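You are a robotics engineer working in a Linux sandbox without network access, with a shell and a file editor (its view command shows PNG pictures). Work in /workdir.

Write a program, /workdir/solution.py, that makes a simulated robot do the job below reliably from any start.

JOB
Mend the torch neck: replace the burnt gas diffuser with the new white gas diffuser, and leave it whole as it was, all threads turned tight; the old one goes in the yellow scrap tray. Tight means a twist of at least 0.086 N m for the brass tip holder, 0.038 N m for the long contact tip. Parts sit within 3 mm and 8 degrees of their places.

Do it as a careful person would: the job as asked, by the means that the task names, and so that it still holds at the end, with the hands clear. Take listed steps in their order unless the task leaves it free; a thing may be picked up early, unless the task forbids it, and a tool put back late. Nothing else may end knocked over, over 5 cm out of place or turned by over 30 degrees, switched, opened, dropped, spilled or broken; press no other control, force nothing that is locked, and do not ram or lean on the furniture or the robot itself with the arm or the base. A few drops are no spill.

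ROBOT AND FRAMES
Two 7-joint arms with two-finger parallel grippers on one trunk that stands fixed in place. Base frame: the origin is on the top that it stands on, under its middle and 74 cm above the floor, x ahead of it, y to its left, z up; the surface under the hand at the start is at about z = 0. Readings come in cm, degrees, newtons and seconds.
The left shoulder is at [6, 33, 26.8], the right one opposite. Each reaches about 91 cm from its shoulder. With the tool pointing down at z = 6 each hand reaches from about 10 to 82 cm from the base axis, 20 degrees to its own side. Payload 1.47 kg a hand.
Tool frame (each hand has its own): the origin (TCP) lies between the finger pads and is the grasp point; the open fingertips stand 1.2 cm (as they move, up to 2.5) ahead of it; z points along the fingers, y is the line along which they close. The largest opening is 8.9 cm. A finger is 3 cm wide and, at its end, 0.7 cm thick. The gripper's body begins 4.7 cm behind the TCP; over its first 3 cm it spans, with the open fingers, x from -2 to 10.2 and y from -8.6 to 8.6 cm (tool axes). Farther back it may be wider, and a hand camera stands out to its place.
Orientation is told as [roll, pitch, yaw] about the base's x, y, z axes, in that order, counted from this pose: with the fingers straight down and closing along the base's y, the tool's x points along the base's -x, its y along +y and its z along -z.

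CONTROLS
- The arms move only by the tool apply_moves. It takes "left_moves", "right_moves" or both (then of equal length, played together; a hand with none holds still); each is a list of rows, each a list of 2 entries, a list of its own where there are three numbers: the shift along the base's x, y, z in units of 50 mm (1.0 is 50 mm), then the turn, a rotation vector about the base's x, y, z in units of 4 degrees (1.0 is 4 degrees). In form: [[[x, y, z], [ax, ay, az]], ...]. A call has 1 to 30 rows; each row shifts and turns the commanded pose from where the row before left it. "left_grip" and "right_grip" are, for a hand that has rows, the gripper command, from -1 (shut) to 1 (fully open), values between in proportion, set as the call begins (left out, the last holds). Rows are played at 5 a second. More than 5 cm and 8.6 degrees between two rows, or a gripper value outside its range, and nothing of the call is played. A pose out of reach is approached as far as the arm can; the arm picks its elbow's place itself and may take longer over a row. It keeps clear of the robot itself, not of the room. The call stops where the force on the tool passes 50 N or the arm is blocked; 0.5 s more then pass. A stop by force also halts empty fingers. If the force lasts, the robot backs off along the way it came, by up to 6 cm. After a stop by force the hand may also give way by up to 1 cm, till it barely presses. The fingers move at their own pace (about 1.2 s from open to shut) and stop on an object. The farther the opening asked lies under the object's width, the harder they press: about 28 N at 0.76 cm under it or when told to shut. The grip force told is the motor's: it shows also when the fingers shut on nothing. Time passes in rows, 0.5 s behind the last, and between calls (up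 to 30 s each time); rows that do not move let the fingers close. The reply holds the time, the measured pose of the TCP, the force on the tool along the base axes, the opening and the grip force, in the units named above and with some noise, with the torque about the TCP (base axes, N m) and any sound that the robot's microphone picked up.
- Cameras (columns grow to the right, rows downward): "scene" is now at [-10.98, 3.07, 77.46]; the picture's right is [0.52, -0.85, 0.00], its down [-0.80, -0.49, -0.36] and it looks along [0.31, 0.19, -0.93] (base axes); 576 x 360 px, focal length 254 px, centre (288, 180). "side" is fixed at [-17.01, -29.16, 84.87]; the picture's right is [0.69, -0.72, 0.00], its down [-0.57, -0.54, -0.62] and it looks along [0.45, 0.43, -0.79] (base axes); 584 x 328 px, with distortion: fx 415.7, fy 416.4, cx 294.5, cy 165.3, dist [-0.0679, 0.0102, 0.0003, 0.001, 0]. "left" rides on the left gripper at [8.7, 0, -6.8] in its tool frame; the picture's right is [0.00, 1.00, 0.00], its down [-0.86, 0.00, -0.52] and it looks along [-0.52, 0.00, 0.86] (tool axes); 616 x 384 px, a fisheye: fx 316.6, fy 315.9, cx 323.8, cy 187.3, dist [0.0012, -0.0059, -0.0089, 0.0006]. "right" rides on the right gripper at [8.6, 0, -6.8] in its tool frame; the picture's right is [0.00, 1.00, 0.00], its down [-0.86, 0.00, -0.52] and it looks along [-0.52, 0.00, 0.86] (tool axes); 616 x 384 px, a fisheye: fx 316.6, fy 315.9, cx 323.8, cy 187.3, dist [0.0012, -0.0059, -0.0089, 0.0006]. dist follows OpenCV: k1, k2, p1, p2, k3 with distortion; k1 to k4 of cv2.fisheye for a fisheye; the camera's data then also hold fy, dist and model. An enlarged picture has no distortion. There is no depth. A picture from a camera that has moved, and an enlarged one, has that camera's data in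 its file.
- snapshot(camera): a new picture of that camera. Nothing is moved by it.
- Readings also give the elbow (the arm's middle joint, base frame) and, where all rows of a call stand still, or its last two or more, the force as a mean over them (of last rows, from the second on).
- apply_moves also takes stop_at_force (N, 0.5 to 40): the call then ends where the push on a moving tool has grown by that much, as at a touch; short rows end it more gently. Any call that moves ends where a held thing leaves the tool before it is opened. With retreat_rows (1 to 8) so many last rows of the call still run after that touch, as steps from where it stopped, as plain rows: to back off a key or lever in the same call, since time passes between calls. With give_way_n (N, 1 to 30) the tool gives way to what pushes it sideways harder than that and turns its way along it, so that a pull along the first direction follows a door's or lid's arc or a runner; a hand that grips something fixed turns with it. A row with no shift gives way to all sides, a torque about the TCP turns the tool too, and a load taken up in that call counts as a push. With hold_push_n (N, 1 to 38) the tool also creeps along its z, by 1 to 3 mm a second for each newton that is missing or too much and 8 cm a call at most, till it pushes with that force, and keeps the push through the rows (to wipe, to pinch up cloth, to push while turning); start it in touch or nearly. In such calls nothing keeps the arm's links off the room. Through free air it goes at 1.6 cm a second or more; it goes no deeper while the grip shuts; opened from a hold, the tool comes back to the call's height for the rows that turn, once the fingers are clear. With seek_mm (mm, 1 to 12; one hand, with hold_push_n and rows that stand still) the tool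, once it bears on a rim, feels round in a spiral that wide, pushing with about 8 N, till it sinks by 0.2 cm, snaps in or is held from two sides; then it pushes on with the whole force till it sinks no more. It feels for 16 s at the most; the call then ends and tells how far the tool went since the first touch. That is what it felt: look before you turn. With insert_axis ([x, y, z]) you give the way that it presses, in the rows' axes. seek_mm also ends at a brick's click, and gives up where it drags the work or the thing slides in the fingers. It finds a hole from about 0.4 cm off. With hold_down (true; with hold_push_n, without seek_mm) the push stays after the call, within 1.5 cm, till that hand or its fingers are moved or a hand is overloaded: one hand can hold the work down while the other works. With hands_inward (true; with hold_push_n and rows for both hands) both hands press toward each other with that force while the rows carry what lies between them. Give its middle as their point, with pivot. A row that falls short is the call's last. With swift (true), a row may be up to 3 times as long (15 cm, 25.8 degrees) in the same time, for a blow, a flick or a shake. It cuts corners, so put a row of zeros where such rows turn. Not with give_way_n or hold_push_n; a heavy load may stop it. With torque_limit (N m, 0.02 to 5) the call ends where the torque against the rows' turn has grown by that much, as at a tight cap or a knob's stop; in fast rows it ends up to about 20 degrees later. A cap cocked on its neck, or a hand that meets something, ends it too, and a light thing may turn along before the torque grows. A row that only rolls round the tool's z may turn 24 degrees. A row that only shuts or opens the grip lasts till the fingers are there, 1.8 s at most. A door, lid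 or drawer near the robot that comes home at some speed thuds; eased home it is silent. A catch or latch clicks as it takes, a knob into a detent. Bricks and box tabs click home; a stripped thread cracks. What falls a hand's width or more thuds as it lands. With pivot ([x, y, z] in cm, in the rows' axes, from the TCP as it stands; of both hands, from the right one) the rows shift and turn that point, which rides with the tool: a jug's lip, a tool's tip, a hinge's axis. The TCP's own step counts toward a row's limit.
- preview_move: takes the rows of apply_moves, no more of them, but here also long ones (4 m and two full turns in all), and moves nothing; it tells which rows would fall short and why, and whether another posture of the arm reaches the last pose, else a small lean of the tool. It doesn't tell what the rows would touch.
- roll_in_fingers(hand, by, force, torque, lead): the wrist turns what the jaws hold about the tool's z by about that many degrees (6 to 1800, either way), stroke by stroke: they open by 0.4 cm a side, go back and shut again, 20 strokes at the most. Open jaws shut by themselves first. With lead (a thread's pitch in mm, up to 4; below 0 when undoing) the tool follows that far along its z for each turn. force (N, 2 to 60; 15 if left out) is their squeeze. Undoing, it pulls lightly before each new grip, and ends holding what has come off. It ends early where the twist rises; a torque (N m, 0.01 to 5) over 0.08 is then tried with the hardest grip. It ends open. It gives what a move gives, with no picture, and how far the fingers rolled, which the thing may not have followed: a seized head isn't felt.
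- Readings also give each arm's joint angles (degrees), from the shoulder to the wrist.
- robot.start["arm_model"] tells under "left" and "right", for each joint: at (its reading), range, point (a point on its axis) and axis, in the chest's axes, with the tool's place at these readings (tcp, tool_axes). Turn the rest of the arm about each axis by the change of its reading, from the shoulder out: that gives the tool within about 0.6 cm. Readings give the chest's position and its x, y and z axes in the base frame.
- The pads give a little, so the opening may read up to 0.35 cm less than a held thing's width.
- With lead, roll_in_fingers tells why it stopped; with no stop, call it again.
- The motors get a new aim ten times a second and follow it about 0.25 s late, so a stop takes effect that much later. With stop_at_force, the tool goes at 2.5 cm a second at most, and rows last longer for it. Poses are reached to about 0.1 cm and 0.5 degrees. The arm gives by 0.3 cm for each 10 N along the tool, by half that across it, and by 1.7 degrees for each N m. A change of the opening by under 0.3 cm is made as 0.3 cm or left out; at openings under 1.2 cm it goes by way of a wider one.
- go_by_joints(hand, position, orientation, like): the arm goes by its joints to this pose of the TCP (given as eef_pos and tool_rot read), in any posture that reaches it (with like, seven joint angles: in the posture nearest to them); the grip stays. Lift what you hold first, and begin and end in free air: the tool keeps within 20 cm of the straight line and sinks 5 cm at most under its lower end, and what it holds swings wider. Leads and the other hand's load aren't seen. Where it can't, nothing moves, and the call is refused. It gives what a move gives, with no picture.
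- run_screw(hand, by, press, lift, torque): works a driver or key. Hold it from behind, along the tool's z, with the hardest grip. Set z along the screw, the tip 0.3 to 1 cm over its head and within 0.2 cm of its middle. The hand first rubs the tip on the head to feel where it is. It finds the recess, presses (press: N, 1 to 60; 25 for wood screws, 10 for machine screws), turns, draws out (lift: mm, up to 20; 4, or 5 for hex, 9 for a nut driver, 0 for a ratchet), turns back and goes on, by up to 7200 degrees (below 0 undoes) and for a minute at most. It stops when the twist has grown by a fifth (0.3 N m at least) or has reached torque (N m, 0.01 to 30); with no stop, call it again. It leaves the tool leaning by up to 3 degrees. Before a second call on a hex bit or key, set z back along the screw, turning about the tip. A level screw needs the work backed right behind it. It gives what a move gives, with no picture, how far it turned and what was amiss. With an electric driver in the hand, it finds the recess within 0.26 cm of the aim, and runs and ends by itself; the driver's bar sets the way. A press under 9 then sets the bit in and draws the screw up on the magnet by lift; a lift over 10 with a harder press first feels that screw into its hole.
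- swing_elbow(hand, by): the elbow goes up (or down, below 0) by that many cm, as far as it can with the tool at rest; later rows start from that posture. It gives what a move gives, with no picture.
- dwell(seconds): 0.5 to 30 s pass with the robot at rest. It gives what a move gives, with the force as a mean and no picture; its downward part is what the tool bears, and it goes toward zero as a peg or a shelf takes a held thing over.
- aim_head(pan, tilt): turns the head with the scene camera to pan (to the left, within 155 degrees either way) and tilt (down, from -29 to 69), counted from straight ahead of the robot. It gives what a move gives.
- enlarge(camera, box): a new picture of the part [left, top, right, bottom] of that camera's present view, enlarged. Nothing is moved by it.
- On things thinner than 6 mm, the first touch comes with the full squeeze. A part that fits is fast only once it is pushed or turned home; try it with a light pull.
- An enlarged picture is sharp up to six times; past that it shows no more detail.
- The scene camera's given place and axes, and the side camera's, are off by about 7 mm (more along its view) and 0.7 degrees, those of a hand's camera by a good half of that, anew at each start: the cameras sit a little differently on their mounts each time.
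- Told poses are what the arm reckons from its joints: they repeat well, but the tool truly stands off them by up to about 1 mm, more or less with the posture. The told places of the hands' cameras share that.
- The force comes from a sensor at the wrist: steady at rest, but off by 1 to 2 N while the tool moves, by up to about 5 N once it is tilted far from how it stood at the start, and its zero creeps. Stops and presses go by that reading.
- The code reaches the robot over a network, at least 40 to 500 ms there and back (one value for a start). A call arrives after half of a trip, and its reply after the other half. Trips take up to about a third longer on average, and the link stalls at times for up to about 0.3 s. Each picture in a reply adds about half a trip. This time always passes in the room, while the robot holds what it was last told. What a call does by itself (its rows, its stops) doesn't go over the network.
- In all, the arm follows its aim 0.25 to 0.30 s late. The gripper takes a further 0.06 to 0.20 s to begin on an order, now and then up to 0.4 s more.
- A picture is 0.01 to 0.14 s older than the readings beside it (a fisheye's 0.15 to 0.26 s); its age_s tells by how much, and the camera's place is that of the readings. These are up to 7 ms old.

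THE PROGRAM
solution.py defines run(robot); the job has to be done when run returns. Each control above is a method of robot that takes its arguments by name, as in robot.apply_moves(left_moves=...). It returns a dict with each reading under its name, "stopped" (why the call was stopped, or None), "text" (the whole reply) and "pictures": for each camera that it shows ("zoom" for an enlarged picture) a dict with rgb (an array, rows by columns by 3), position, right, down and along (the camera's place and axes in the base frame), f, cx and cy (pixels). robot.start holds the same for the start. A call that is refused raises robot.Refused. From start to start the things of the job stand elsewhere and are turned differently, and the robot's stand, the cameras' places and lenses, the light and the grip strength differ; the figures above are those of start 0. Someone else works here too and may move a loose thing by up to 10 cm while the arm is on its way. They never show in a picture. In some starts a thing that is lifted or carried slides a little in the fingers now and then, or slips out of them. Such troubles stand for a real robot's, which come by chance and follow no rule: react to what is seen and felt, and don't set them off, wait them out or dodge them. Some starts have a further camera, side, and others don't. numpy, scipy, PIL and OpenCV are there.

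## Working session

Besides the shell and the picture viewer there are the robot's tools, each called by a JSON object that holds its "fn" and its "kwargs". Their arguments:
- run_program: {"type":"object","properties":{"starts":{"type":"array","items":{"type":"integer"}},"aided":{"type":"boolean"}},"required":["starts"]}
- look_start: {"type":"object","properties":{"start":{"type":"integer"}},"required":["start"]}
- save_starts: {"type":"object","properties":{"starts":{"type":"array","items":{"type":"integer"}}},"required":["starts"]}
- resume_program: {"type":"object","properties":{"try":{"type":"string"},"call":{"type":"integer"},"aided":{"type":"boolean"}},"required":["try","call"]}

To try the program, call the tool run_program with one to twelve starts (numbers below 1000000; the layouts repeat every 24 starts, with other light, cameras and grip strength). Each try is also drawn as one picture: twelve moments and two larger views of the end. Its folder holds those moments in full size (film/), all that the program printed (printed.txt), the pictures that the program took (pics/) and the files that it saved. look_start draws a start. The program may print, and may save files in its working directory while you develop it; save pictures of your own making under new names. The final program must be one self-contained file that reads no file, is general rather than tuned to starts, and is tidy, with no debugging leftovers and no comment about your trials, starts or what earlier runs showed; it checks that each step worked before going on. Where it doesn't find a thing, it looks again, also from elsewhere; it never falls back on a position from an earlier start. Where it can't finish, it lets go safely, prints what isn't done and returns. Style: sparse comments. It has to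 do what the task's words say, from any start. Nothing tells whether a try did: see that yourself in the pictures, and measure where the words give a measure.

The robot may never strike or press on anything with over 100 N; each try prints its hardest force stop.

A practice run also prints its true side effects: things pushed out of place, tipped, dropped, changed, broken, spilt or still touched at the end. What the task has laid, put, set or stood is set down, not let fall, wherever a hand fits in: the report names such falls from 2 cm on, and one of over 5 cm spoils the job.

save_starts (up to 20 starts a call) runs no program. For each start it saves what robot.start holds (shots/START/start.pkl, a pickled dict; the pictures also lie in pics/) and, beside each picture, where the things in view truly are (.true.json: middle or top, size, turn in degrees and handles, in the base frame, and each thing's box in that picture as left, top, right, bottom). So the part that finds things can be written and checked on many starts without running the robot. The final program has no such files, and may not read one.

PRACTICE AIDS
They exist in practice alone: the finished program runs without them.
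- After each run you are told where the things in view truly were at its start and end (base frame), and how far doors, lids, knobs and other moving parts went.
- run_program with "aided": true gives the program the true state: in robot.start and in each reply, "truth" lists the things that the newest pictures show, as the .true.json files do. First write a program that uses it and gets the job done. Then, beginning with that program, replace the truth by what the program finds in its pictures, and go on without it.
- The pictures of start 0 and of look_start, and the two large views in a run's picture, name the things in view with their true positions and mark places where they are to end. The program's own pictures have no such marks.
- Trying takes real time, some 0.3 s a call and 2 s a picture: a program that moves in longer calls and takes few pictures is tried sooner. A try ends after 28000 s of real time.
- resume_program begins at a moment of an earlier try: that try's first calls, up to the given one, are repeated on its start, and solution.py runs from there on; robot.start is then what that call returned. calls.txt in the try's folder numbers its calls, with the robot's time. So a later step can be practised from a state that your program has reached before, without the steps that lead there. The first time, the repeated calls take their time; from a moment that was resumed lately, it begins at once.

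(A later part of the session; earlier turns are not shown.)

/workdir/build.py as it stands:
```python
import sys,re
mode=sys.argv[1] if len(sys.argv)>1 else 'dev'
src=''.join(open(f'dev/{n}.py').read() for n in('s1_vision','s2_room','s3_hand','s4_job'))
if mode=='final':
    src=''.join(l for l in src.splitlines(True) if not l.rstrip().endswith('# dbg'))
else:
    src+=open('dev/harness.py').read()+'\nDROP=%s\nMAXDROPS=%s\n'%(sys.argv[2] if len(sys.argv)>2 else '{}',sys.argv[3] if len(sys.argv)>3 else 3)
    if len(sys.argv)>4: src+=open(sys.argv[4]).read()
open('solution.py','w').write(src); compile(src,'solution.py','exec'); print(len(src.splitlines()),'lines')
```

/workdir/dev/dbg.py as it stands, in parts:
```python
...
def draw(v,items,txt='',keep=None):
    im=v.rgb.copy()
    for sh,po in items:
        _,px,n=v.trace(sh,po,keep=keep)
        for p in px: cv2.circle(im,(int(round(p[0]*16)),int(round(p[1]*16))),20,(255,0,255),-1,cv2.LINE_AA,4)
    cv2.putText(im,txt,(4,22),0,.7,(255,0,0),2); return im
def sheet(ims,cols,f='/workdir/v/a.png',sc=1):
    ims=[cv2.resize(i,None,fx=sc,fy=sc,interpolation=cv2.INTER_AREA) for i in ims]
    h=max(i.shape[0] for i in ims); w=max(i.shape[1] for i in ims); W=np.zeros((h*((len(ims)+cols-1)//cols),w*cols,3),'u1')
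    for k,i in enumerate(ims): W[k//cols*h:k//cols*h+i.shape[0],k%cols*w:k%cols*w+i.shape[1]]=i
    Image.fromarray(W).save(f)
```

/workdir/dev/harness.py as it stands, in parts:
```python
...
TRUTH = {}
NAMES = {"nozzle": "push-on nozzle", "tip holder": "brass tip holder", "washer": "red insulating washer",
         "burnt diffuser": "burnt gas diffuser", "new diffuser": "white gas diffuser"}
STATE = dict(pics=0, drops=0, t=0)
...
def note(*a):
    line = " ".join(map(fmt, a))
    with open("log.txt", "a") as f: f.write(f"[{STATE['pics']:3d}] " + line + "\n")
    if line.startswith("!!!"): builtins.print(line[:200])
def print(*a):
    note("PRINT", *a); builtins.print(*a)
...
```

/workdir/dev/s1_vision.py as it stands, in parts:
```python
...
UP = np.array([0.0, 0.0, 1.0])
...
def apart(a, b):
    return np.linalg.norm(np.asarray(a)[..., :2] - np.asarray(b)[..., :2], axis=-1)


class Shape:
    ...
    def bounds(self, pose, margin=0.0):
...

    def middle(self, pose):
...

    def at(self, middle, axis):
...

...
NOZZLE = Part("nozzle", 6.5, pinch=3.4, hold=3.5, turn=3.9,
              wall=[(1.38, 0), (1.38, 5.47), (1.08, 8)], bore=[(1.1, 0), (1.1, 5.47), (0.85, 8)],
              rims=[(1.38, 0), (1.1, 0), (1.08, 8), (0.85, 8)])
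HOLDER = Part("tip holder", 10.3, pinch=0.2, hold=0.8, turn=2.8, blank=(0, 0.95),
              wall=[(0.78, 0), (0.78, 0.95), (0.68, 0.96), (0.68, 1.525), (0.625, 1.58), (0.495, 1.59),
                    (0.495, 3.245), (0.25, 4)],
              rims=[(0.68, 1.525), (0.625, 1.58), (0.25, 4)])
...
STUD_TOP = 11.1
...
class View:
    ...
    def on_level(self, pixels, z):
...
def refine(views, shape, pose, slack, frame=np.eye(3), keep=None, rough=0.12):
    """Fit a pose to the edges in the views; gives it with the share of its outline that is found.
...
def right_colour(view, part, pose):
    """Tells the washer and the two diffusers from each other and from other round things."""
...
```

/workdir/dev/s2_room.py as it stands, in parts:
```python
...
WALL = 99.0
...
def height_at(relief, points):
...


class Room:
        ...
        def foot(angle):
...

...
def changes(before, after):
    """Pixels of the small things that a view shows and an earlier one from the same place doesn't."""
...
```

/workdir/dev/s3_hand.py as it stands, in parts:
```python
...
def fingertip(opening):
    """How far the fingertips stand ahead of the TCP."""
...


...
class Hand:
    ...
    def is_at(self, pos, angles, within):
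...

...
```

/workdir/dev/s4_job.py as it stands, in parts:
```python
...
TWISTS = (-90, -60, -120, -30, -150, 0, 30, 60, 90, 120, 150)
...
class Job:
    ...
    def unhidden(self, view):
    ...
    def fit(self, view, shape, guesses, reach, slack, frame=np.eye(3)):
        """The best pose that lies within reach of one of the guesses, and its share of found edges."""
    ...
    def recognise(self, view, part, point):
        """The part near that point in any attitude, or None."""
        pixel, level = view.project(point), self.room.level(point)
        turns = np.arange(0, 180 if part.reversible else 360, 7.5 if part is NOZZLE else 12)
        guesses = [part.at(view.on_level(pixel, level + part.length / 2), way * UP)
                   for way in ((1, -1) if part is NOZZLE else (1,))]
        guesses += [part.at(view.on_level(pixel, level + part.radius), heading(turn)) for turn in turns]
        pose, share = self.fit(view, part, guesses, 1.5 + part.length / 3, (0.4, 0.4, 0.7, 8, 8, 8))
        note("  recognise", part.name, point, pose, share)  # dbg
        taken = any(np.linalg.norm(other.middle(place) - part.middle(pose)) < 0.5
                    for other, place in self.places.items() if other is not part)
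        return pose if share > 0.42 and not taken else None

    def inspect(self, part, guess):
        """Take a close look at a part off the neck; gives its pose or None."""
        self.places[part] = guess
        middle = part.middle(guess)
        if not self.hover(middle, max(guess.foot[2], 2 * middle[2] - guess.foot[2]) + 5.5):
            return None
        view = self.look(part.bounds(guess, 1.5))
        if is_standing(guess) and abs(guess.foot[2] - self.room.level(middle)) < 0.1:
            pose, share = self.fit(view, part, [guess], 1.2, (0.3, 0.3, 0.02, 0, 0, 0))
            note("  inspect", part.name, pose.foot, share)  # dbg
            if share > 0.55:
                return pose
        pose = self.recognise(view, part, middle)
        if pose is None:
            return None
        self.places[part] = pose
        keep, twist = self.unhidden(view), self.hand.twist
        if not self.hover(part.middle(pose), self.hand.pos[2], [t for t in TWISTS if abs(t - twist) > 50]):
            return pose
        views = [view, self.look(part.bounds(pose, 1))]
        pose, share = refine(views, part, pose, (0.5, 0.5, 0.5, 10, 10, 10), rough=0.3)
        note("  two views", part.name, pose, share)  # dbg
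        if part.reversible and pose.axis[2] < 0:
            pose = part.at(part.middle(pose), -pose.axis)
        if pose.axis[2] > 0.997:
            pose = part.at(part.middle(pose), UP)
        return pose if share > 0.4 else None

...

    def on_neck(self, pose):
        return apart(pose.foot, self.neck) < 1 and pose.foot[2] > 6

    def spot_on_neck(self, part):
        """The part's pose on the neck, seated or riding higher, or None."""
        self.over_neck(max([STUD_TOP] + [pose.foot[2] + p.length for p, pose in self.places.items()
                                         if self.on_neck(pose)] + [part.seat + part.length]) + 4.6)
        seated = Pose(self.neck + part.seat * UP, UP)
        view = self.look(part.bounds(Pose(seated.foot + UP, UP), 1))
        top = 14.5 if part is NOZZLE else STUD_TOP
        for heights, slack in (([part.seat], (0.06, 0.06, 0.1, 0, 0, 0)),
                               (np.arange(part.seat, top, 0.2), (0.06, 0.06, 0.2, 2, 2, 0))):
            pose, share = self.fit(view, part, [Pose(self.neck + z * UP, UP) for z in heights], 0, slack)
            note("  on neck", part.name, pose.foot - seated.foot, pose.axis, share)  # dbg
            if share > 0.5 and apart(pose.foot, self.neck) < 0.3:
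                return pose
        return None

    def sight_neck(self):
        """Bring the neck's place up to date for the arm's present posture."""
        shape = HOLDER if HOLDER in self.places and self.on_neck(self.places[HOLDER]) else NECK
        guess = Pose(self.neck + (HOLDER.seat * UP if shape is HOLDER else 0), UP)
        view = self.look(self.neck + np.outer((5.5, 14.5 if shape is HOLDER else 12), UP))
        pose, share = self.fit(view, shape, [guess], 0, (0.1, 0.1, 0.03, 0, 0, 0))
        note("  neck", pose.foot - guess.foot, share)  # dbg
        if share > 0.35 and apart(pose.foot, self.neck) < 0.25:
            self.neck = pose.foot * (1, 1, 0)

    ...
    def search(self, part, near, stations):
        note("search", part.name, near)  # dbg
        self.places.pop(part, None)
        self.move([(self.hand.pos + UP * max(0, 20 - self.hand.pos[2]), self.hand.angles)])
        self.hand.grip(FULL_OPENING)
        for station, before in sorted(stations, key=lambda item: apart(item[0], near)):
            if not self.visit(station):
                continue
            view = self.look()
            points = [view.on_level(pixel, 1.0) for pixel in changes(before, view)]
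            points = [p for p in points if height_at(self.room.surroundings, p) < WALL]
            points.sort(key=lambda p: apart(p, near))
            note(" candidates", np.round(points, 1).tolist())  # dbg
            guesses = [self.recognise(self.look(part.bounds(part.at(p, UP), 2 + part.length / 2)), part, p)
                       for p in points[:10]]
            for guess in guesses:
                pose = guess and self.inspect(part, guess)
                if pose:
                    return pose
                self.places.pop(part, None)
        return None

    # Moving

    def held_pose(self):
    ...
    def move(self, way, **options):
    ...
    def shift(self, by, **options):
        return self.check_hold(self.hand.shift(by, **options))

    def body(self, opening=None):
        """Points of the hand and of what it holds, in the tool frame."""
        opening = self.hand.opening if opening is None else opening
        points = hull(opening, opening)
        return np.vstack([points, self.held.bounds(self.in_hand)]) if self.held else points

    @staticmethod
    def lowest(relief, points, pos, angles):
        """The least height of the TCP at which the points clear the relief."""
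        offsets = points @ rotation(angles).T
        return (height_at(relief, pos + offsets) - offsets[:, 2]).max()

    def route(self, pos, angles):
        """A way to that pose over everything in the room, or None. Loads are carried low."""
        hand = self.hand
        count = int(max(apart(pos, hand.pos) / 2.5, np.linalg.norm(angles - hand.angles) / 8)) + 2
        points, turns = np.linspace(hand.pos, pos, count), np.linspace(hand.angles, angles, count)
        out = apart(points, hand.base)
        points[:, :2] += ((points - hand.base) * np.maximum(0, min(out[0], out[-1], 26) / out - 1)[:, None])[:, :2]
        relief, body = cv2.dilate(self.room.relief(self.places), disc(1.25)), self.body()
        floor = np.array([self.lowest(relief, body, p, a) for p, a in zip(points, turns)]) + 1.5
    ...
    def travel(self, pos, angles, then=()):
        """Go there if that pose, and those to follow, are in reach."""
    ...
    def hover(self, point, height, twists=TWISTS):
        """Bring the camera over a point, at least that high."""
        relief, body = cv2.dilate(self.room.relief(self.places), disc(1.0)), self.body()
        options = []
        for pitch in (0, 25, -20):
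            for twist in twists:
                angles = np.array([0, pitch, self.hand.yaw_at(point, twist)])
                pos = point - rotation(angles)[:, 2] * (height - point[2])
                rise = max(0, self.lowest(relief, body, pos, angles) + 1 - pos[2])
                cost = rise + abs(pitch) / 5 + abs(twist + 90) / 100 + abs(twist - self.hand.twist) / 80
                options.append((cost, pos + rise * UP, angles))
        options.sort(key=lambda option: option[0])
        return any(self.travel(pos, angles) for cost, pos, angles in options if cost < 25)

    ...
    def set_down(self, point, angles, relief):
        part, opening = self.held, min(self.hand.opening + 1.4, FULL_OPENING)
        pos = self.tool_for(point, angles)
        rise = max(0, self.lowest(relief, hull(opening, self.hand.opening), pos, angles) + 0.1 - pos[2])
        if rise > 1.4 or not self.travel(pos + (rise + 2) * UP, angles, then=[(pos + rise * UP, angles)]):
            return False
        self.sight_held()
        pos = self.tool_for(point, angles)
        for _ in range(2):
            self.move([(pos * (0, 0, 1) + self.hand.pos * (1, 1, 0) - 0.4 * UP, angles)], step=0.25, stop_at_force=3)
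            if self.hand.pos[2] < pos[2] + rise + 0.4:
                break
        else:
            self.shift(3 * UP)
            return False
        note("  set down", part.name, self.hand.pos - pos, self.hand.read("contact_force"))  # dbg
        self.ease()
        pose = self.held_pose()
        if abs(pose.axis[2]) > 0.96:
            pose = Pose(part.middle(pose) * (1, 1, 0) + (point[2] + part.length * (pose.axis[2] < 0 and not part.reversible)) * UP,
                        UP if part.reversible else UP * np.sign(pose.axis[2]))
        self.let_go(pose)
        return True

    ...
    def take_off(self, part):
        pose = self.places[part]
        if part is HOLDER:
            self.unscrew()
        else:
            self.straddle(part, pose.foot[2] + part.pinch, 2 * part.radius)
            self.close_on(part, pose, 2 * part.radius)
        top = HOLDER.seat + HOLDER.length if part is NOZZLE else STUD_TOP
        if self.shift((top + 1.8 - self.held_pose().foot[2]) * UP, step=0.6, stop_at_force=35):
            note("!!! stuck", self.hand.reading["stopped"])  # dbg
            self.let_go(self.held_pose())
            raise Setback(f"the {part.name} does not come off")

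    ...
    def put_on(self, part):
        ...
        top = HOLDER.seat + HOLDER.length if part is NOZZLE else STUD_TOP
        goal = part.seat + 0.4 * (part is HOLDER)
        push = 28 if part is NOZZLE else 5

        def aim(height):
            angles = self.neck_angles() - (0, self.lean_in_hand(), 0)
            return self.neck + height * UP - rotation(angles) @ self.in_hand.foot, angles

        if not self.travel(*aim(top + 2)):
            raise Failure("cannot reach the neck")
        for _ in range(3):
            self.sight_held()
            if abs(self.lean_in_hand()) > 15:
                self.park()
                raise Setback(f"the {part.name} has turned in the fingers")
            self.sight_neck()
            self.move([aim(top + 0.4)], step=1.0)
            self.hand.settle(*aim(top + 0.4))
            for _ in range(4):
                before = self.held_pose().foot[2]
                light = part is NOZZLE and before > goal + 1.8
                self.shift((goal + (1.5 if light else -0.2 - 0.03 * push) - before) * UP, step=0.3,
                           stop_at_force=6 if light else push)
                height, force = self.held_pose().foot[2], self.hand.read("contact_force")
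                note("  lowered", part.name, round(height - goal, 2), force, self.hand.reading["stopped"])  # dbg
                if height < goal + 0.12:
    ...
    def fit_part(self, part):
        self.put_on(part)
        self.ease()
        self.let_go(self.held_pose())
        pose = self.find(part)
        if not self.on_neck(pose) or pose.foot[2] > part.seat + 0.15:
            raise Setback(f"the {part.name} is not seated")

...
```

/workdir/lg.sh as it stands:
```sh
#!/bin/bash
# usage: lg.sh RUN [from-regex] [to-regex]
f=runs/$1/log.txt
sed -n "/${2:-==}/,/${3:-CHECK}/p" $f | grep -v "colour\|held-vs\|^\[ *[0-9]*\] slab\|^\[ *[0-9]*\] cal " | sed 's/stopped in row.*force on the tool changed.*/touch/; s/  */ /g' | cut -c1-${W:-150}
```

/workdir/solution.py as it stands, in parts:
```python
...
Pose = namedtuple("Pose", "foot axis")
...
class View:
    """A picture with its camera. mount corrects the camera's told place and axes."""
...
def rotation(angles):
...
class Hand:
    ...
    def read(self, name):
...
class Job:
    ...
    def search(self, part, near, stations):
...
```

```bash
cd /workdir; ./lg.sh 025_start10 "== push on the nozzle" | grep -v recognise | head -30; grep -h "on neck nozzle\|on neck new\|lowered" runs/025_*/log.txt | cut -c1-90; ls runs/025_start10/pics | sed -n '50,56p'
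```

```text
[ 46] == push on the nozzle 559.10
[ 47] inspect nozzle [ 36.156 -43.886 -0.013] 0.90
[ 47] found nozzle [36.3, -43.9, 4.0] [-0.14 0.01 -0.01] tilt 0 0
[ 48] confirm nozzle [ 0.004 0.04 -0.008] 0.91
[ 49] confirm nozzle [-0.008 -0.074 0.008] 0.87
[ 49] closed nozzle 2.64 [0.1 0.4 0.5]
[ 50] held nozzle [0. 0. 0.] [ 0.003 0. -1. ] 0.00 | [ 0.158 -0.065 2.629] [ 0.005 -0.001 -1. ] 0.96
[ 51] neck [0. 0. 0.] 0.00
[ 51] lowered nozzle 1.52 [ 0. 0.2 -0.7] None
[ 51] ['heard: snap']
[ 51] lowered nozzle -0.04 [-2.9 -4.4 18.2] None
[ 52] on neck nozzle [0. 0. 0.] [0. 0. 1.] 0.00
[ 52] on neck nozzle [0. 0. 0.] [0. 0. 1.] 0.00
[ 52] search nozzle [24.482 -6.844 6.459]
[ 53] candidates [[27.1, -8.5, 1.0], [28.8, -7.2, 1.0], [25.7, 7.7, 1.0], [24.3, -27.2, 1.0]]
[ 58] elbow [2.61, -62.5, 25.19] [74.0, -97.2, -67.3, 181.0, -67.3, 96.8, -75.9]
[ 60] candidates [[25.5, 8.1, 1.0], [24.6, -26.6, 1.0], [52.4, -25.1, 1.0], [62.2, -16.8, 1.0], [61.9, -20.2, 1.0], [60.2, -27.9, 1.0], [68.8, -17.6, 
[ 70] elbow [14.31, -29.9, 55.19] [165.2, -12.1, -102.4, 141.2, -19.0, 37.7, -76.0]
[ 71] elbow [-6.0, -43.09, 52.1] [33.9, -41.3, -18.9, 178.2, -19.0, 42.9, -77.8]
[ 74] two views nozzle [ 56.01 -29.13 1.65]^[-1. 0.06 -0.06] 0.33
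[ 76] candidates [[23.8, -9.7, 1.0], [25.6, 7.3, 1.0], [24.3, -27.3, 1.0]]
[ 83] candidates [[23.0, -22.1, 1.0], [24.3, -26.9, 1.0]]
[ 85] search nozzle [24.482 -6.844 6.459]
[ 86] candidates [[28.3, -7.8, 1.0], [25.7, 7.7, 1.0], [24.3, -27.1, 1.0], [72.0, -87.1, 1.0]]
[ 91] elbow [2.9, -62.4, 23.7] [74.4, -99.7, -69.2, 181.1, -69.2, 99.4, 45.1]
[ 93] candidates [[23.8, -4.5, 1.0], [24.2, -1.0, 1.0], [25.4, 8.1, 1.0], [24.5, -26.8, 1.0], [-2.5, -78.1, 1.0]]
[ 98] elbow [29.41, -29.71, 44.9] [175.3, -50.1, -99.5, 124.1, -58.8, 62.6, -19.9]
[ 99] elbow [-7.01, -40.52, 52.51] [26.9, -40.3, -8.6, 178.6, -8.4, 41.6, -24.4]
[101] candidates [[25.6, 7.4, 1.0], [24.2, -27.3, 1.0], [54.9, -3.4, 1.0], [54.9, -12.1, 1.0], [62.5, -16.2, 1.0], [45.6, 47.8, 1.0], [51.8, 48.2, 1.0
[112] candidates [[22.7, -22.5, 1.0], [24.4, -26.9, 1.0]]
[ 13]   on neck nozzle [ 0.041 -0.045 -0.03 ] [0. 0. 1.] 0.86
[ 31]   lowered new diffuser -0.02 [-0.1 -0.4  0.6] stopped in row 15 (right hand): the fo
[ 32]   on neck new diffuser [-0.006  0.018  0.049] [0. 0. 1.] 0.58
[ 58]   lowered washer 0.06 [-0.3 -0.5  0.7] stopped in row 8 (right hand): the force on t
[ 78]   lowered tip holder 0.40 [ 0.  -0.9  0.5] stopped in row 4 (right hand): the force 
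[ 78]   lowered tip holder 0.35 [ 0.3 -1.  -0.2] stopped in row 3 (right hand): the force 
[ 78]   lowered tip holder -0.00 [-0.2 -0.8  0.3] stopped in row 4 (right hand): the force
[ 84]   lowered nozzle 1.50 [ 0.2 -0.2 -1.3] None
[ 84]   lowered nozzle -0.10 [-2.4 -8.5 18. ] None
[ 85]   on neck nozzle [ 0.016  0.055 -0.027] [0. 0. 1.] 0.60
[ 13]   on neck nozzle [ 0.021 -0.    -0.011] [0. 0. 1.] 0.91
[ 31]   lowered new diffuser -0.01 [-0.5 -0.1  0.9] stopped in row 15 (right hand): the fo
[ 32]   on neck new diffuser [ 0.022 -0.029  0.033] [0. 0. 1.] 0.69
[ 37]   lowered washer -0.02 [-0.2  0.3  0.8] stopped in row 9 (right hand): the force on 
[ 43]   lowered tip holder 0.02 [0.  0.2 0.7] stopped in row 5 (right hand): the force on 
[ 51]   lowered nozzle 1.52 [ 0.   0.2 -0.7] None
[ 51]   lowered nozzle -0.04 [-2.9 -4.4 18.2] None
[ 52]   on neck nozzle [0. 0. 0.] [0. 0. 1.] 0.00
[ 52]   on neck nozzle [0. 0. 0.] [0. 0. 1.] 0.00
[115]   on neck nozzle [0. 0. 0.] [0. 0. 1.] 0.00
[115]   on neck nozzle [0.07  0.011 0.029] [-0.012 -0.002  1.   ] 0.30
[ 13]   on neck nozzle [ 0.005  0.01  -0.019] [0. 0. 1.] 0.83
[ 31]   lowered new diffuser -0.03 [0.1 0.  0.5] stopped in row 16 (right hand): the force
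[ 32]   on neck new diffuser [-0.002 -0.006  0.029] [0. 0. 1.] 0.72
[ 37]   lowered washer 0.04 [-0.1  0.1  0.5] stopped in row 9 (right hand): the force on t
[ 43]   lowered tip holder -0.01 [0.  0.1 0.1] stopped in row 4 (right hand): the force on
[ 50]   lowered nozzle 1.54 [ 0.2 -0.1 -1.6] None
[ 50]   lowered nozzle -0.06 [-5.5 -8.2 21.8] None
[ 51]   on neck nozzle [0.045 0.036 0.038] [0. 0. 1.] 0.38
[ 51]   on neck nozzle [ 0.059 -0.018 -0.001] [0.005 0.012 1.   ] 0.92
[ 13]   on neck nozzle [ 0.008  0.027 -0.033] [0. 0. 1.] 0.95
[ 31]   lowered new diffuser -0.02 [-0.2 -0.7  1.5] stopped in row 15 (right hand): the fo
[ 32]   on neck new diffuser [-0.057 -0.003  0.001] [0. 0. 1.] 0.72
[ 37]   lowered washer 0.01 [-0.4 -0.3  0.7] stopped in row 9 (right hand): the force on t
[ 43]   lowered tip holder -0.06 [-0.2 -0.1  0.9] stopped in row 5 (right hand): the force
[ 50]   lowered nozzle 1.51 [-0.1  0.4 -0.9] None
[ 50]   lowered nozzle -0.08 [-4.2 -7.9 20.9] None
[ 51]   on neck nozzle [ 0.028  0.058 -0.021] [0. 0. 1.] 0.31
[ 51]   on neck nozzle [ 0.044  0.002 -0.025] [-0.002  0.015  1.   ] 0.92
[ 13]   on neck nozzle [ 0.017 -0.012 -0.023] [0. 0. 1.] 0.93
[ 38]   lowered new diffuser 0.00 [-0.3 -0.3  0.9] stopped in row 15 (right hand): the for
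[ 39]   on neck new diffuser [-0.043  0.049  0.036] [0. 0. 1.] 0.64
[ 44]   lowered washer -0.00 [-0.3 -0.4  1.1] stopped in row 9 (right hand): the force on 
[ 50]   lowered tip holder -0.05 [-0.6 -0.2  0.8] stopped in row 5 (right hand): the force
[ 56]   lowered nozzle 1.54 [-0.6  0.5 -0.6] None
[ 56]   lowered nozzle -0.24 [-2.1 -9.3 18.7] None
[ 57]   on neck nozzle [-0.001  0.059 -0.012] [0. 0. 1.] 0.37
[ 57]   on neck nozzle [ 0.022  0.015 -0.052] [-0.     0.013  1.   ] 0.94
[ 13]   on neck nozzle [ 0.041 -0.018 -0.05 ] [0. 0. 1.] 0.93
[ 31]   lowered new diffuser -0.07 [-0.2 -0.2  0.6] stopped in row 15 (right hand): the fo
[ 32]   on neck new diffuser [0.056 0.022 0.05 ] [0. 0. 1.] 0.66
[ 37]   lowered washer -0.03 [ 0.3 -0.4  0.9] stopped in row 9 (right hand): the force on 
[ 43]   lowered tip holder -0.05 [ 0.  -0.6  0.5] stopped in row 5 (right hand): the force
[ 50]   lowered nozzle 1.52 [ 0.   0.  -0.7] None
[ 50]   lowered nozzle -0.10 [-2.2 -7.1 17.6] None
[ 51]   on neck nozzle [0.053 0.059 0.003] [0. 0. 1.] 0.62
134_zoom.png
142_zoom.json
142_zoom.png
145_zoom.json
145_zoom.png
161_zoom.json
161_zoom.png
```

```bash
cd /workdir; cat dev/dbg.py; cat mont.py; ls runs/025_start10/pics/*.png | wc -l; ls runs/025_start10/pics/*.png | head -8; f=$(ls runs/025_start10/pics/*.png | sed -n '50,52p'); echo $f; cat runs/025_start10/pics/142_zoom.json; grep mount runs/025_*/log.txt; du -sh runs/025_start10; df -h /workdir | tail -1
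```

```text
import numpy as np, cv2
from PIL import Image
np.set_printoptions(precision=3,suppress=True,linewidth=160)
def draw(v,items,txt='',keep=None):
    im=v.rgb.copy()
    for sh,po in items:
        _,px,n=v.trace(sh,po,keep=keep)
        for p in px: cv2.circle(im,(int(round(p[0]*16)),int(round(p[1]*16))),20,(255,0,255),-1,cv2.LINE_AA,4)
    cv2.putText(im,txt,(4,22),0,.7,(255,0,0),2); return im
def sheet(ims,cols,f='/workdir/v/a.png',sc=1):
    ims=[cv2.resize(i,None,fx=sc,fy=sc,interpolation=cv2.INTER_AREA) for i in ims]
    h=max(i.shape[0] for i in ims); w=max(i.shape[1] for i in ims); W=np.zeros((h*((len(ims)+cols-1)//cols),w*cols,3),'u1')
    for k,i in enumerate(ims): W[k//cols*h:k//cols*h+i.shape[0],k%cols*w:k%cols*w+i.shape[1]]=i
    Image.fromarray(W).save(f)
import sys
from PIL import Image, ImageDraw
out=sys.argv[1]; cols=int(sys.argv[2]); fs=sys.argv[3:]
import os
sc=float(os.environ.get('SC',1))
ims=[Image.open(f).convert('RGB') for f in fs]
ims=[i.resize((int(i.width*sc),int(i.height*sc)),Image.LANCZOS) if sc!=1 else i for i in ims]
w=max(i.width for i in ims); rows=[ims[i:i+cols] for i in range(0,len(ims),cols)]
H=sum(max(i.height for i in r) for r in rows)
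W=Image.new('RGB',(w*cols,H)); y=0; k=0
d=ImageDraw.Draw(W)
for r in rows:
    for j,i in enumerate(r):
        W.paste(i,(j*w,y)); d.text((j*w+3,y+3),'/'.join(fs[k].split('/')[-3:]).replace('/pics',''),fill=(255,0,255)); k+=1
    y+=max(i.height for i in r)
W.save(out)
120
runs/025_start10/pics/000_left.png
runs/025_start10/pics/000_right.png
runs/025_start10/pics/000_scene.png
runs/025_start10/pics/000_side.png
runs/025_start10/pics/006_right.png
runs/025_start10/pics/008_right.png
runs/025_start10/pics/011_right.png
runs/025_start10/pics/013_right.png
runs/025_start10/pics/308_zoom.png runs/025_start10/pics/328_zoom.png runs/025_start10/pics/332_zoom.png
{"position": [36.27, -54.39, 12.78], "right": [0.2292, -0.9734, 0.0025], "down": [-0.8308, -0.1942, 0.5215], "along": [-0.5072, -0.1216, -0.8533], "f": 1831.1, "cx": 294.3, "cy": 225.2, "age_s": 0.243}runs/025_start0/log.txt:[ 12] mount [ 0.345  0.176 -0.536 -0.002 -0.005  0.001 24.573  8.   ] 1.34
runs/025_start10/log.txt:[ 12] mount [-0.226  0.037  0.154  0.006 -0.003 -0.003 24.359 -7.023] 1.30
runs/025_start15/log.txt:[ 12] mount [-0.256  0.479  0.683  0.002 -0.     0.01  24.622 -2.113] 1.71
runs/025_start2/log.txt:[ 12] mount [-0.185  0.157 -0.399  0.001  0.003 -0.006 24.402 -7.036] 1.00
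runs/025_start23/log.txt:[ 12] mount [-0.23   0.077  0.456  0.003 -0.008 -0.001 19.382  7.989] 1.68
runs/025_start5/log.txt:[ 12] mount [ 0.116 -0.104  0.439 -0.009  0.002  0.    24.398  7.974] 1.17
50M	runs/025_start10
/dev/vda        252G  2.9G   79G   4% /
```

```bash
cd /workdir; cat >> dev/harness.py <<'E'
_look = Job.look
def look(self, points=None):
    view = _look(self, points)
    with open("looks.pkl", "ab") as f:
        pickle.dump(dict(n=STATE["pics"], pos=self.hand.pos, rot=self.hand.rot, opening=self.hand.opening, mount=self.mount, neck=self.neck,
                         truth={k: (v["centre"], v["tilt"], v["yaw"]) for k, v in TRUTH.items() if k in NAMES.values()}), f)
    return view
Job.look = look
E
cat > dev/ld.py <<'E'
import sys, glob, json, pickle, re, numpy as np
sys.path[:0] = ['/workdir', '/workdir/dev']
from PIL import Image
import solution as S
from dbg import draw, sheet
S.note = lambda *a: None
class FakeHand(S.Hand):
    def __init__(s, m): s.m = m
    pos = property(lambda s: s.m['pos']); rot = property(lambda s: s.m['rot']); opening = property(lambda s: s.m['opening'])
def metas(run):
    out = {}
    try:
        with open(f'/workdir/runs/{run}/looks.pkl', 'rb') as f:
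            while True:
                m = pickle.load(f); out[m['n']] = m
    except (EOFError, FileNotFoundError): pass
    return out
def load(run, n):
    fs = sorted((f for f in glob.glob(f'/workdir/runs/{run}/pics/*.png') if '/000_' not in f), key=lambda f: int(f.split('/')[-1].split('_')[0]))
    f = fs[n - 1]; p = json.load(open(f[:-3] + 'json')); p['rgb'] = np.array(Image.open(f).convert('RGB')); p['position'] = np.array(p['position'])
    m = metas(run).get(n)
    if m is None:
        x = np.array(re.search(r'mount \[(.*)\]', open(f'/workdir/runs/{run}/log.txt').read())[1].split(), float)
        m = dict(mount=x[:6], neck=np.r_[x[6:], 0], pos=np.array([0, 0, 99.]), rot=S.rotation([0, 0, 0]), opening=8)
    job = S.Job.__new__(S.Job); job.hand = FakeHand(m); job.neck = m['neck']; job.places = {}; job.mount = m['mount']
    return S.View(p, m['mount']), job, m
E
cat > dev/t1.py <<'E'
from ld import *
ims=[]
for run,n in (('025_start10',52),('025_start10',44),('025_start10',17),('025_start0',32),('025_start10',50),('025_start10',51)):
    v,j,m=load(run,n); part={52:S.NOZZLE,44:S.HOLDER,17:S.HOLDER,32:S.NEW,50:S.NOZZLE,51:S.HOLDER}[n]
    ims.append(draw(v,[(part,S.Pose(j.neck+part.seat*S.UP,S.UP))],f'{run} {n}'))
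sheet(ims,3,sc=.7)
E
python3 dev/t1.py
```

```text
(no output)
```

View /workdir/v/a.png

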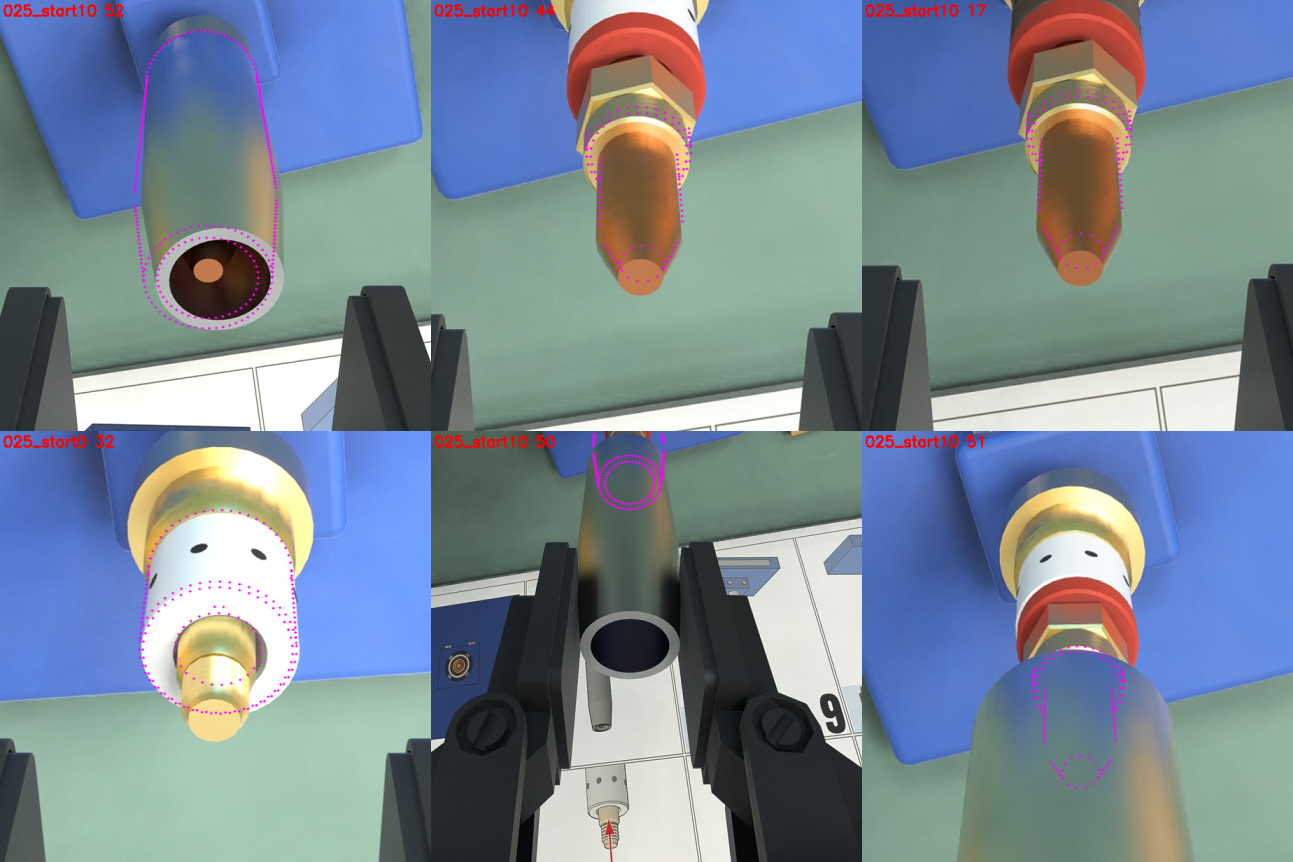

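```bash
cd /workdir; cat > dev/t2.py <<'E'
from ld import *
import time
P={p.name:p for p in(S.NOZZLE,S.HOLDER,S.WASHER,S.OLD,S.NEW)}
def spot(j,v,part,rough,step,slack):
    top=14.5 if part is S.NOZZLE else S.STUD_TOP
    fits=[S.refine([v],part,S.Pose(j.neck+z*S.UP,S.UP),slack,rough=rough) for z in np.arange(part.seat,top,step)]
    fits=[f for f in fits if S.apart(f[0].foot,j.neck)<.3]
    return max(fits,key=lambda f:f[1])
for run in sys.argv[1:]:
    seen=set()
    for l in open(f'runs/{run}/log.txt'):
        m=re.match(r'\[ *(\d+)\]   on neck ([a-z ]+) \[',l)
        if not m or m[1] in seen: continue
        seen.add(m[1]); v,j,_=load(run,int(m[1])); part=P[m[2]]; out=[]
        for rough,step,slack in((.25,.3,(.06,.06,.2,2,2,0)),(.3,.3,(.03,.03,.2,1,1,0)),):
            t=time.time();po,sh=spot(j,v,part,rough,step,slack); out.append(f"{(po.foot-j.neck-part.seat*S.UP).round(2)} {np.degrees(np.arccos(po.axis[2])):.1f} {sh:.2f} {time.time()-t:.1f}s")
        print(run[4:],m[1],part.name[:6],' | '.join(out))
E
python3 dev/t2.py 025_start10 025_start0 025_start15 025_start5
```

```text
start10 13 nozzle [ 0.03 -0.02  0.  ] 0.2 0.95 0.4s | [ 0.02 -0.02  0.01] 0.2 0.95 0.4s
start10 16 tip ho [-0.02 -0.03 -0.02] 0.1 0.98 0.0s | [-0.02 -0.03 -0.04] 0.0 0.98 0.0s
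start10 17 tip ho [-0.03 -0.01  0.37] 0.2 0.98 0.0s | [-0.01 -0.02  0.32] 0.0 0.97 0.0s
start10 20 washer [-0.04  0.    0.02] 0.2 0.80 0.1s | [-0.02 -0.   -0.01] 0.3 0.79 0.1s
start10 23 burnt  [-0.04  0.01  0.03] 0.1 0.76 0.2s | [-0.03  0.    0.  ] 0.1 0.76 0.2s
start10 32 new di [-0.02  0.01  0.08] 0.2 0.73 0.2s | [-0.01  0.    0.07] 0.1 0.73 0.2s
start10 38 washer [-0.03  0.04  0.02] 0.2 0.82 0.1s | [-0.01  0.04 -0.01] 0.3 0.81 0.1s
start10 44 tip ho [-0.02 -0.03  0.24] 0.4 0.96 0.0s | [-0.03 -0.03  0.27] 0.2 0.94 0.0s
start10 45 tip ho [-0.02  0.    0.  ] 0.0 0.95 0.0s | [-0.01  0.   -0.01] 0.0 0.95 0.0s
start10 46 tip ho [-0.01  0.01 -0.01] 0.1 0.94 0.0s | [-0.01  0.   -0.02] 0.1 0.94 0.0s
start10 52 nozzle [0.02 0.01 0.02] 0.8 0.37 0.4s | [-0.05  0.02  0.19] 0.6 0.28 0.4s
start10 115 nozzle [ 0.03 -0.03  0.05] 1.4 0.72 0.4s | [ 0.03 -0.01  0.06] 0.6 0.31 0.4s
start0 13 nozzle [ 0.07 -0.04 -0.01] 0.3 0.90 0.4s | [ 0.06 -0.04  0.01] 0.3 0.90 0.4s
start0 16 tip ho [ 0.03 -0.02 -0.01] 0.3 0.96 0.0s | [ 0.02 -0.01  0.01] 0.3 0.96 0.0s
start0 17 tip ho [ 0.02 -0.02  0.33] 0.2 0.95 0.0s | [ 0.02 -0.02  0.35] 0.2 0.95 0.0s
start0 20 washer [-0.01 -0.01 -0.01] 0.1 0.75 0.1s | [-0.   -0.01 -0.01] 0.1 0.75 0.1s
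start0 23 burnt  [-0.   -0.05  0.07] 0.3 0.75 0.2s | [ 0.01 -0.05  0.04] 0.2 0.77 0.2s
start0 32 new di [-0.02  0.03  0.13] 0.2 0.60 0.2s | [0.01 0.03 0.07] 0.2 0.60 0.2s
start0 59 washer [0.01 0.05 0.06] 0.3 0.80 0.1s | [0.01 0.05 0.06] 0.3 0.81 0.1s
start0 79 tip ho [ 0.  0. -0.] 0.1 0.97 0.0s | [ 0.    0.   -0.01] 0.1 0.97 0.0s
start0 85 nozzle [ 0.05 -0.01 -0.06] 0.5 0.91 0.4s | [ 0.04 -0.01 -0.04] 0.5 0.91 0.4s
start15 13 nozzle [ 0.   -0.03 -0.01] 0.3 0.93 0.4s | [ 0.   -0.03 -0.01] 0.3 0.93 0.4s
start15 16 tip ho [-0.03 -0.04 -0.03] 0.1 0.92 0.0s | [-0.02 -0.04 -0.05] 0.2 0.92 0.0s
start15 17 tip ho [-0.02 -0.02  0.32] 0.2 0.95 0.0s | [-0.01 -0.02  0.3 ] 0.2 0.95 0.0s
start15 20 washer [-0.05 -0.02 -0.02] 0.1 0.80 0.1s | [-0.03 -0.02 -0.06] 0.3 0.79 0.1s
start15 23 burnt  [-0.03 -0.01  0.03] 0.2 0.77 0.2s | [-0.02 -0.01  0.01] 0.2 0.76 0.2s
start15 32 new di [-0.03  0.01  0.02] 0.3 0.72 0.2s | [-0.02  0.    0.  ] 0.2 0.71 0.2s
start15 38 washer [-0.03 -0.05  0.06] 0.1 0.83 0.1s | [-0.02 -0.05  0.03] 0.0 0.81 0.1s
start15 44 tip ho [-0.05 -0.02  0.39] 0.2 0.94 0.0s | [-0.03 -0.03  0.35] 0.2 0.95 0.0s
start15 45 tip ho [-0.03 -0.01 -0.01] 0.2 0.93 0.0s | [-0.02 -0.01 -0.03] 0.2 0.95 0.0s
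start15 51 nozzle [ 0.01 -0.06 -0.01] 0.7 0.92 0.4s | [ 0.   -0.06 -0.  ] 0.7 0.92 0.4s
start5 13 nozzle [ 0.05 -0.02 -0.04] 0.1 0.93 0.4s | [ 0.04 -0.02 -0.03] 0.1 0.93 0.4s
start5 16 tip ho [-0.01 -0.01 -0.04] 0.0 0.97 0.0s | [-0.   -0.01 -0.04] 0.0 0.97 0.0s
start5 17 tip ho [ 0.01 -0.01  0.33] 0.0 0.93 0.0s | [ 0.01 -0.01  0.34] 0.1 0.93 0.0s
start5 20 washer [-0.01  0.01 -0.  ] 0.2 0.75 0.1s | [-0.    0.   -0.01] 0.1 0.75 0.1s
start5 23 burnt  [-0.01 -0.01 -0.01] 0.1 0.79 0.2s | [-0.01 -0.01 -0.02] 0.1 0.78 0.2s
start5 32 new di [0.02 0.01 0.1 ] 0.2 0.69 0.2s | [0.01 0.01 0.11] 0.2 0.68 0.2s
start5 38 washer [ 0.01  0.05 -0.  ] 0.1 0.81 0.1s | [0.   0.05 0.01] 0.2 0.80 0.1s
start5 44 tip ho [ 0.   -0.01  0.4 ] 0.2 0.95 0.0s | [ 0.   -0.01  0.4 ] 0.2 0.95 0.0s
start5 45 tip ho [ 0.01 -0.01 -0.02] 0.1 0.95 0.0s | [ 0.01 -0.01 -0.01] 0.1 0.95 0.0s
start5 51 nozzle [ 0.05  0.   -0.05] 0.5 0.92 0.4s | [ 0.04  0.   -0.01] 0.5 0.92 0.4s
```

```bash
cd /workdir; sed -i 's/for rough,step,slack in(.*/for rough,step,slack in((.25,.3,(.12,.12,.2,4,4,0)),(.25,.3,(.2,.2,.2,5,5,0)),):/' dev/t2.py; python3 dev/t2.py 025_start10 025_start0 025_start23 025_start2 | grep "nozzle\|new\| 44 \| 17 "
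```

```text
start10 13 nozzle [ 0.03 -0.02 -0.  ] 0.2 0.95 0.4s | [ 0.03 -0.02 -0.  ] 0.2 0.95 0.4s
start10 17 tip ho [-0.05 -0.01  0.4 ] 0.3 0.98 0.0s | [-0.05 -0.01  0.41] 0.4 0.97 0.0s
start10 32 new di [-0.03  0.01  0.09] 0.3 0.74 0.2s | [-0.03  0.01  0.1 ] 0.3 0.75 0.2s
start10 44 tip ho [-0.05 -0.03  0.33] 0.1 0.95 0.0s | [-0.02 -0.03  0.22] 0.5 0.95 0.0s
start10 52 nozzle [ 0.01 -0.01  0.01] 1.5 0.94 0.4s | [ 0.01 -0.01  0.01] 1.5 0.94 0.4s
start10 115 nozzle [ 0.04 -0.03  0.02] 1.5 0.95 0.4s | [ 0.04 -0.03  0.02] 1.5 0.95 0.4s
start0 13 nozzle [ 0.08 -0.04 -0.02] 0.3 0.90 0.4s | [ 0.08 -0.04 -0.02] 0.3 0.90 0.4s
start0 17 tip ho [ 0.03 -0.02  0.32] 0.1 0.95 0.0s | [ 0.03 -0.02  0.31] 0.1 0.95 0.0s
start0 32 new di [0.01 0.03 0.08] 0.5 0.59 0.2s | [-0.02  0.03  0.14] 0.5 0.62 0.2s
start0 85 nozzle [ 0.05 -0.01 -0.07] 0.5 0.91 0.4s | [ 0.05 -0.01 -0.07] 0.5 0.91 0.4s
start23 13 nozzle [ 0.04 -0.02 -0.02] 0.2 0.94 0.4s | [ 0.04 -0.02 -0.02] 0.2 0.94 0.4s
start23 17 tip ho [ 0.01 -0.01  0.22] 0.4 0.97 0.0s | [ 0.01 -0.01  0.23] 0.4 0.96 0.0s
start23 39 new di [-0.07  0.05  0.06] 0.2 0.66 0.2s | [-0.07  0.05  0.07] 0.2 0.66 0.2s
start23 57 nozzle [ 0.01 -0.01 -0.06] 0.8 0.94 0.4s | [ 0.01 -0.01 -0.06] 0.8 0.94 0.4s
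start2 13 nozzle [ 0.01  0.02 -0.03] 0.0 0.95 0.4s | [ 0.    0.02 -0.03] 0.0 0.95 0.4s
start2 17 tip ho [-0.    0.02  0.28] 0.1 0.95 0.0s | [-0.    0.02  0.28] 0.1 0.95 0.0s
start2 32 new di [-0.08  0.    0.01] 0.1 0.72 0.2s | [-0.08  0.    0.02] 0.1 0.72 0.2s
start2 44 tip ho [-0.    0.03  0.37] 0.1 0.95 0.0s | [-0.    0.03  0.37] 0.1 0.95 0.0s
start2 51 nozzle [ 0.03 -0.01 -0.03] 0.9 0.92 0.4s | [ 0.03 -0.01 -0.03] 0.9 0.92 0.4s
```

```bash
cd /workdir; cat > dev/ed.py <<'E'
class Ed:
    def __init__(s, p): s.p = '/workdir/dev/' + p; s.s = open(s.p).read()
    def sub(s, a, b, n=1):
        assert s.s.count(a) == n, (s.s.count(a), a)
        s.s = s.s.replace(a, b); s.save(); return s
    def between(s, a, b, new):
        assert s.s.count(a) == 1, (s.s.count(a), a)
        i = s.s.index(a); j = s.s.index(b, i + 1); s.s = s.s[:i] + new + s.s[j:]; s.save(); return s
    def save(s): open(s.p, 'w').write(s.s)
E
python3 - <<'E'
import sys; sys.path.insert(0,'dev')
from ed import Ed
e=Ed('s4_job.py')
e.between('        seated = Pose(self.neck + part.seat * UP, UP)\n','    def sight_neck','''        view = self.look(part.bounds(Pose(self.neck + (part.seat + 1) * UP, UP), 1))
        play = 0.03 + 0.012 * part.length
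        fits = [refine([view], part, Pose(self.neck + z * UP, UP), (play, play, 0.2, 4, 4, 0),
                       keep=self.unhidden(view), rough=0.25)
                for z in np.arange(part.seat, self.neck_top(part), 0.3)]
        fits = [(pose, share) for pose, share in fits
                if share > 0.45 and apart(pose.foot, self.neck) < 0.35 and right_colour(view, part, pose)]
        pose, share = max(fits, key=lambda fit: fit[1], default=(None, 0))
        note("  on neck", part.name, pose and pose.foot - self.neck - part.seat * UP, pose and pose.axis, share)  # dbg
        return pose

''')
e.sub('''    def on_neck(self, pose):
''','''    @staticmethod
    def neck_top(part):
        """The height of what the part has to pass over on the neck."""
        return HOLDER.seat + HOLDER.length if part is NOZZLE else STUD_TOP

    def on_neck(self, pose):
''')
e.sub('''        top = HOLDER.seat + HOLDER.length if part is NOZZLE else STUD_TOP
        if self.shift((top + 1.8 - ''','''        if self.shift((self.neck_top(part) + 1.8 - ''')
e.sub('''        top = HOLDER.seat + HOLDER.length if part is NOZZLE else STUD_TOP
        goal = part.seat + 0.4 * (part is HOLDER)
''','''        top, goal = self.neck_top(part), part.seat + 0.4 * (part is HOLDER)
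''')
e.sub('''        if not self.travel(*aim(top + 2)):''','''        if not self.travel(*aim(top + max(2, self.sag() + 0.7))):''')
e.sub('''            self.sight_neck()
            self.move([aim(top + 0.4)], step=1.0)
''','''            if not self.hand.is_at(*aim(top + 2), 0.5):
                self.move([aim(top + 2)], step=1.0)
            self.sight_neck()
            self.move([aim(top + 0.4)], step=1.0)
''')
e.sub('''        return np.vstack([points, self.held.bounds(self.in_hand)]) if self.held else points
''','''        if not self.held:
            return points
        load = self.held.bounds(self.in_hand)
        return np.vstack([points, load, load + max(0, self.sag() - self.held.radius) * UP])

    def sag(self):
        """How far the held part could slide on toward the fingertips and still be held."""
        back = self.in_hand.foot[2] + min(0, self.held.length * self.in_hand.axis[2])
        return max(0, fingertip(self.hand.opening) - back - 0.3)
''')
e.sub('''self.travel(pos + (rise + 2) * UP, angles, then''','''self.travel(pos + max(rise + 2, self.sag() + 0.7) * UP, angles, then''')
e.sub('pose.foot[2] > part.seat + 0.15','pose.foot[2] > part.seat + 0.25')
e.sub('''                cost = rise + abs(pitch) / 5 + abs(twist + 90) / 100 + abs(twist - self.hand.twist) / 80
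''','''                cramp = max(0, 25 - apart(pos - 25 * rotation(angles)[:, 2], self.hand.base))
                cost = rise + 2 * cramp + abs(pitch) / 5 + abs(twist + 90) / 100 + abs(twist - self.hand.twist) / 80
''')
e.sub('if cost < 25)','if cost < 35)')
e.between('''            points = [view.on_level(pixel, 1.0)''','''        return None

    # Moving''','''            points = [view.on_level(pixel, 1.0) for pixel in changes(before, view)]
            points.sort(key=lambda p: apart(p, near) + 4 * height_at(self.room.surroundings, p))
            note(" candidates", np.round(points, 1).tolist())  # dbg
            guesses = []
            for point in [p for p in points if height_at(self.room.surroundings, p) < WALL][:10]:
                close = self.look(part.bounds(part.at(point, UP), 2 + part.length / 2))
                guesses.append(self.recognise(close, part, point))
                if guesses[-1][1] > 0.7:
                    break
            for guess, share in sorted(guesses, key=lambda item: -item[1]):
                pose = share > 0.42 and self.inspect(part, guess)
                if pose:
                    return pose
                self.places.pop(part, None)
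''')
e.sub('''"""The part near that point in any attitude, or None."""''','''"""The part's likeliest pose near that point, in any attitude, and its share of found edges."""''')
e.sub('''        return pose if share > 0.42 and not taken else None
''','''        return pose, 0.0 if taken else share
''')
e.sub('''        pose = self.recognise(view, part, middle)
        if pose is None:
            return None
''','''        pose, share = self.recognise(view, part, middle)
        if share < 0.45:
            return None
''')
e.sub('keep, twist = self.unhidden(view), self.hand.twist','twist = self.hand.twist')
e.sub('''        if not self.hover(part.middle(pose), self.hand.pos[2], [t for t in TWISTS if abs(t - twist) > 50]):
            return pose
''','''        if not self.hover(part.middle(pose), self.hand.pos[2], [t for t in TWISTS if abs(t - twist) > 50]):
            return pose if share > 0.6 else None
''')
E
python3 build.py dev "{'nozzle':0.3,'tip holder':0.3,'washer':0.3,'new diffuser':0.3,'burnt diffuser':0.3}" 3
```

```text
1410 lines
```

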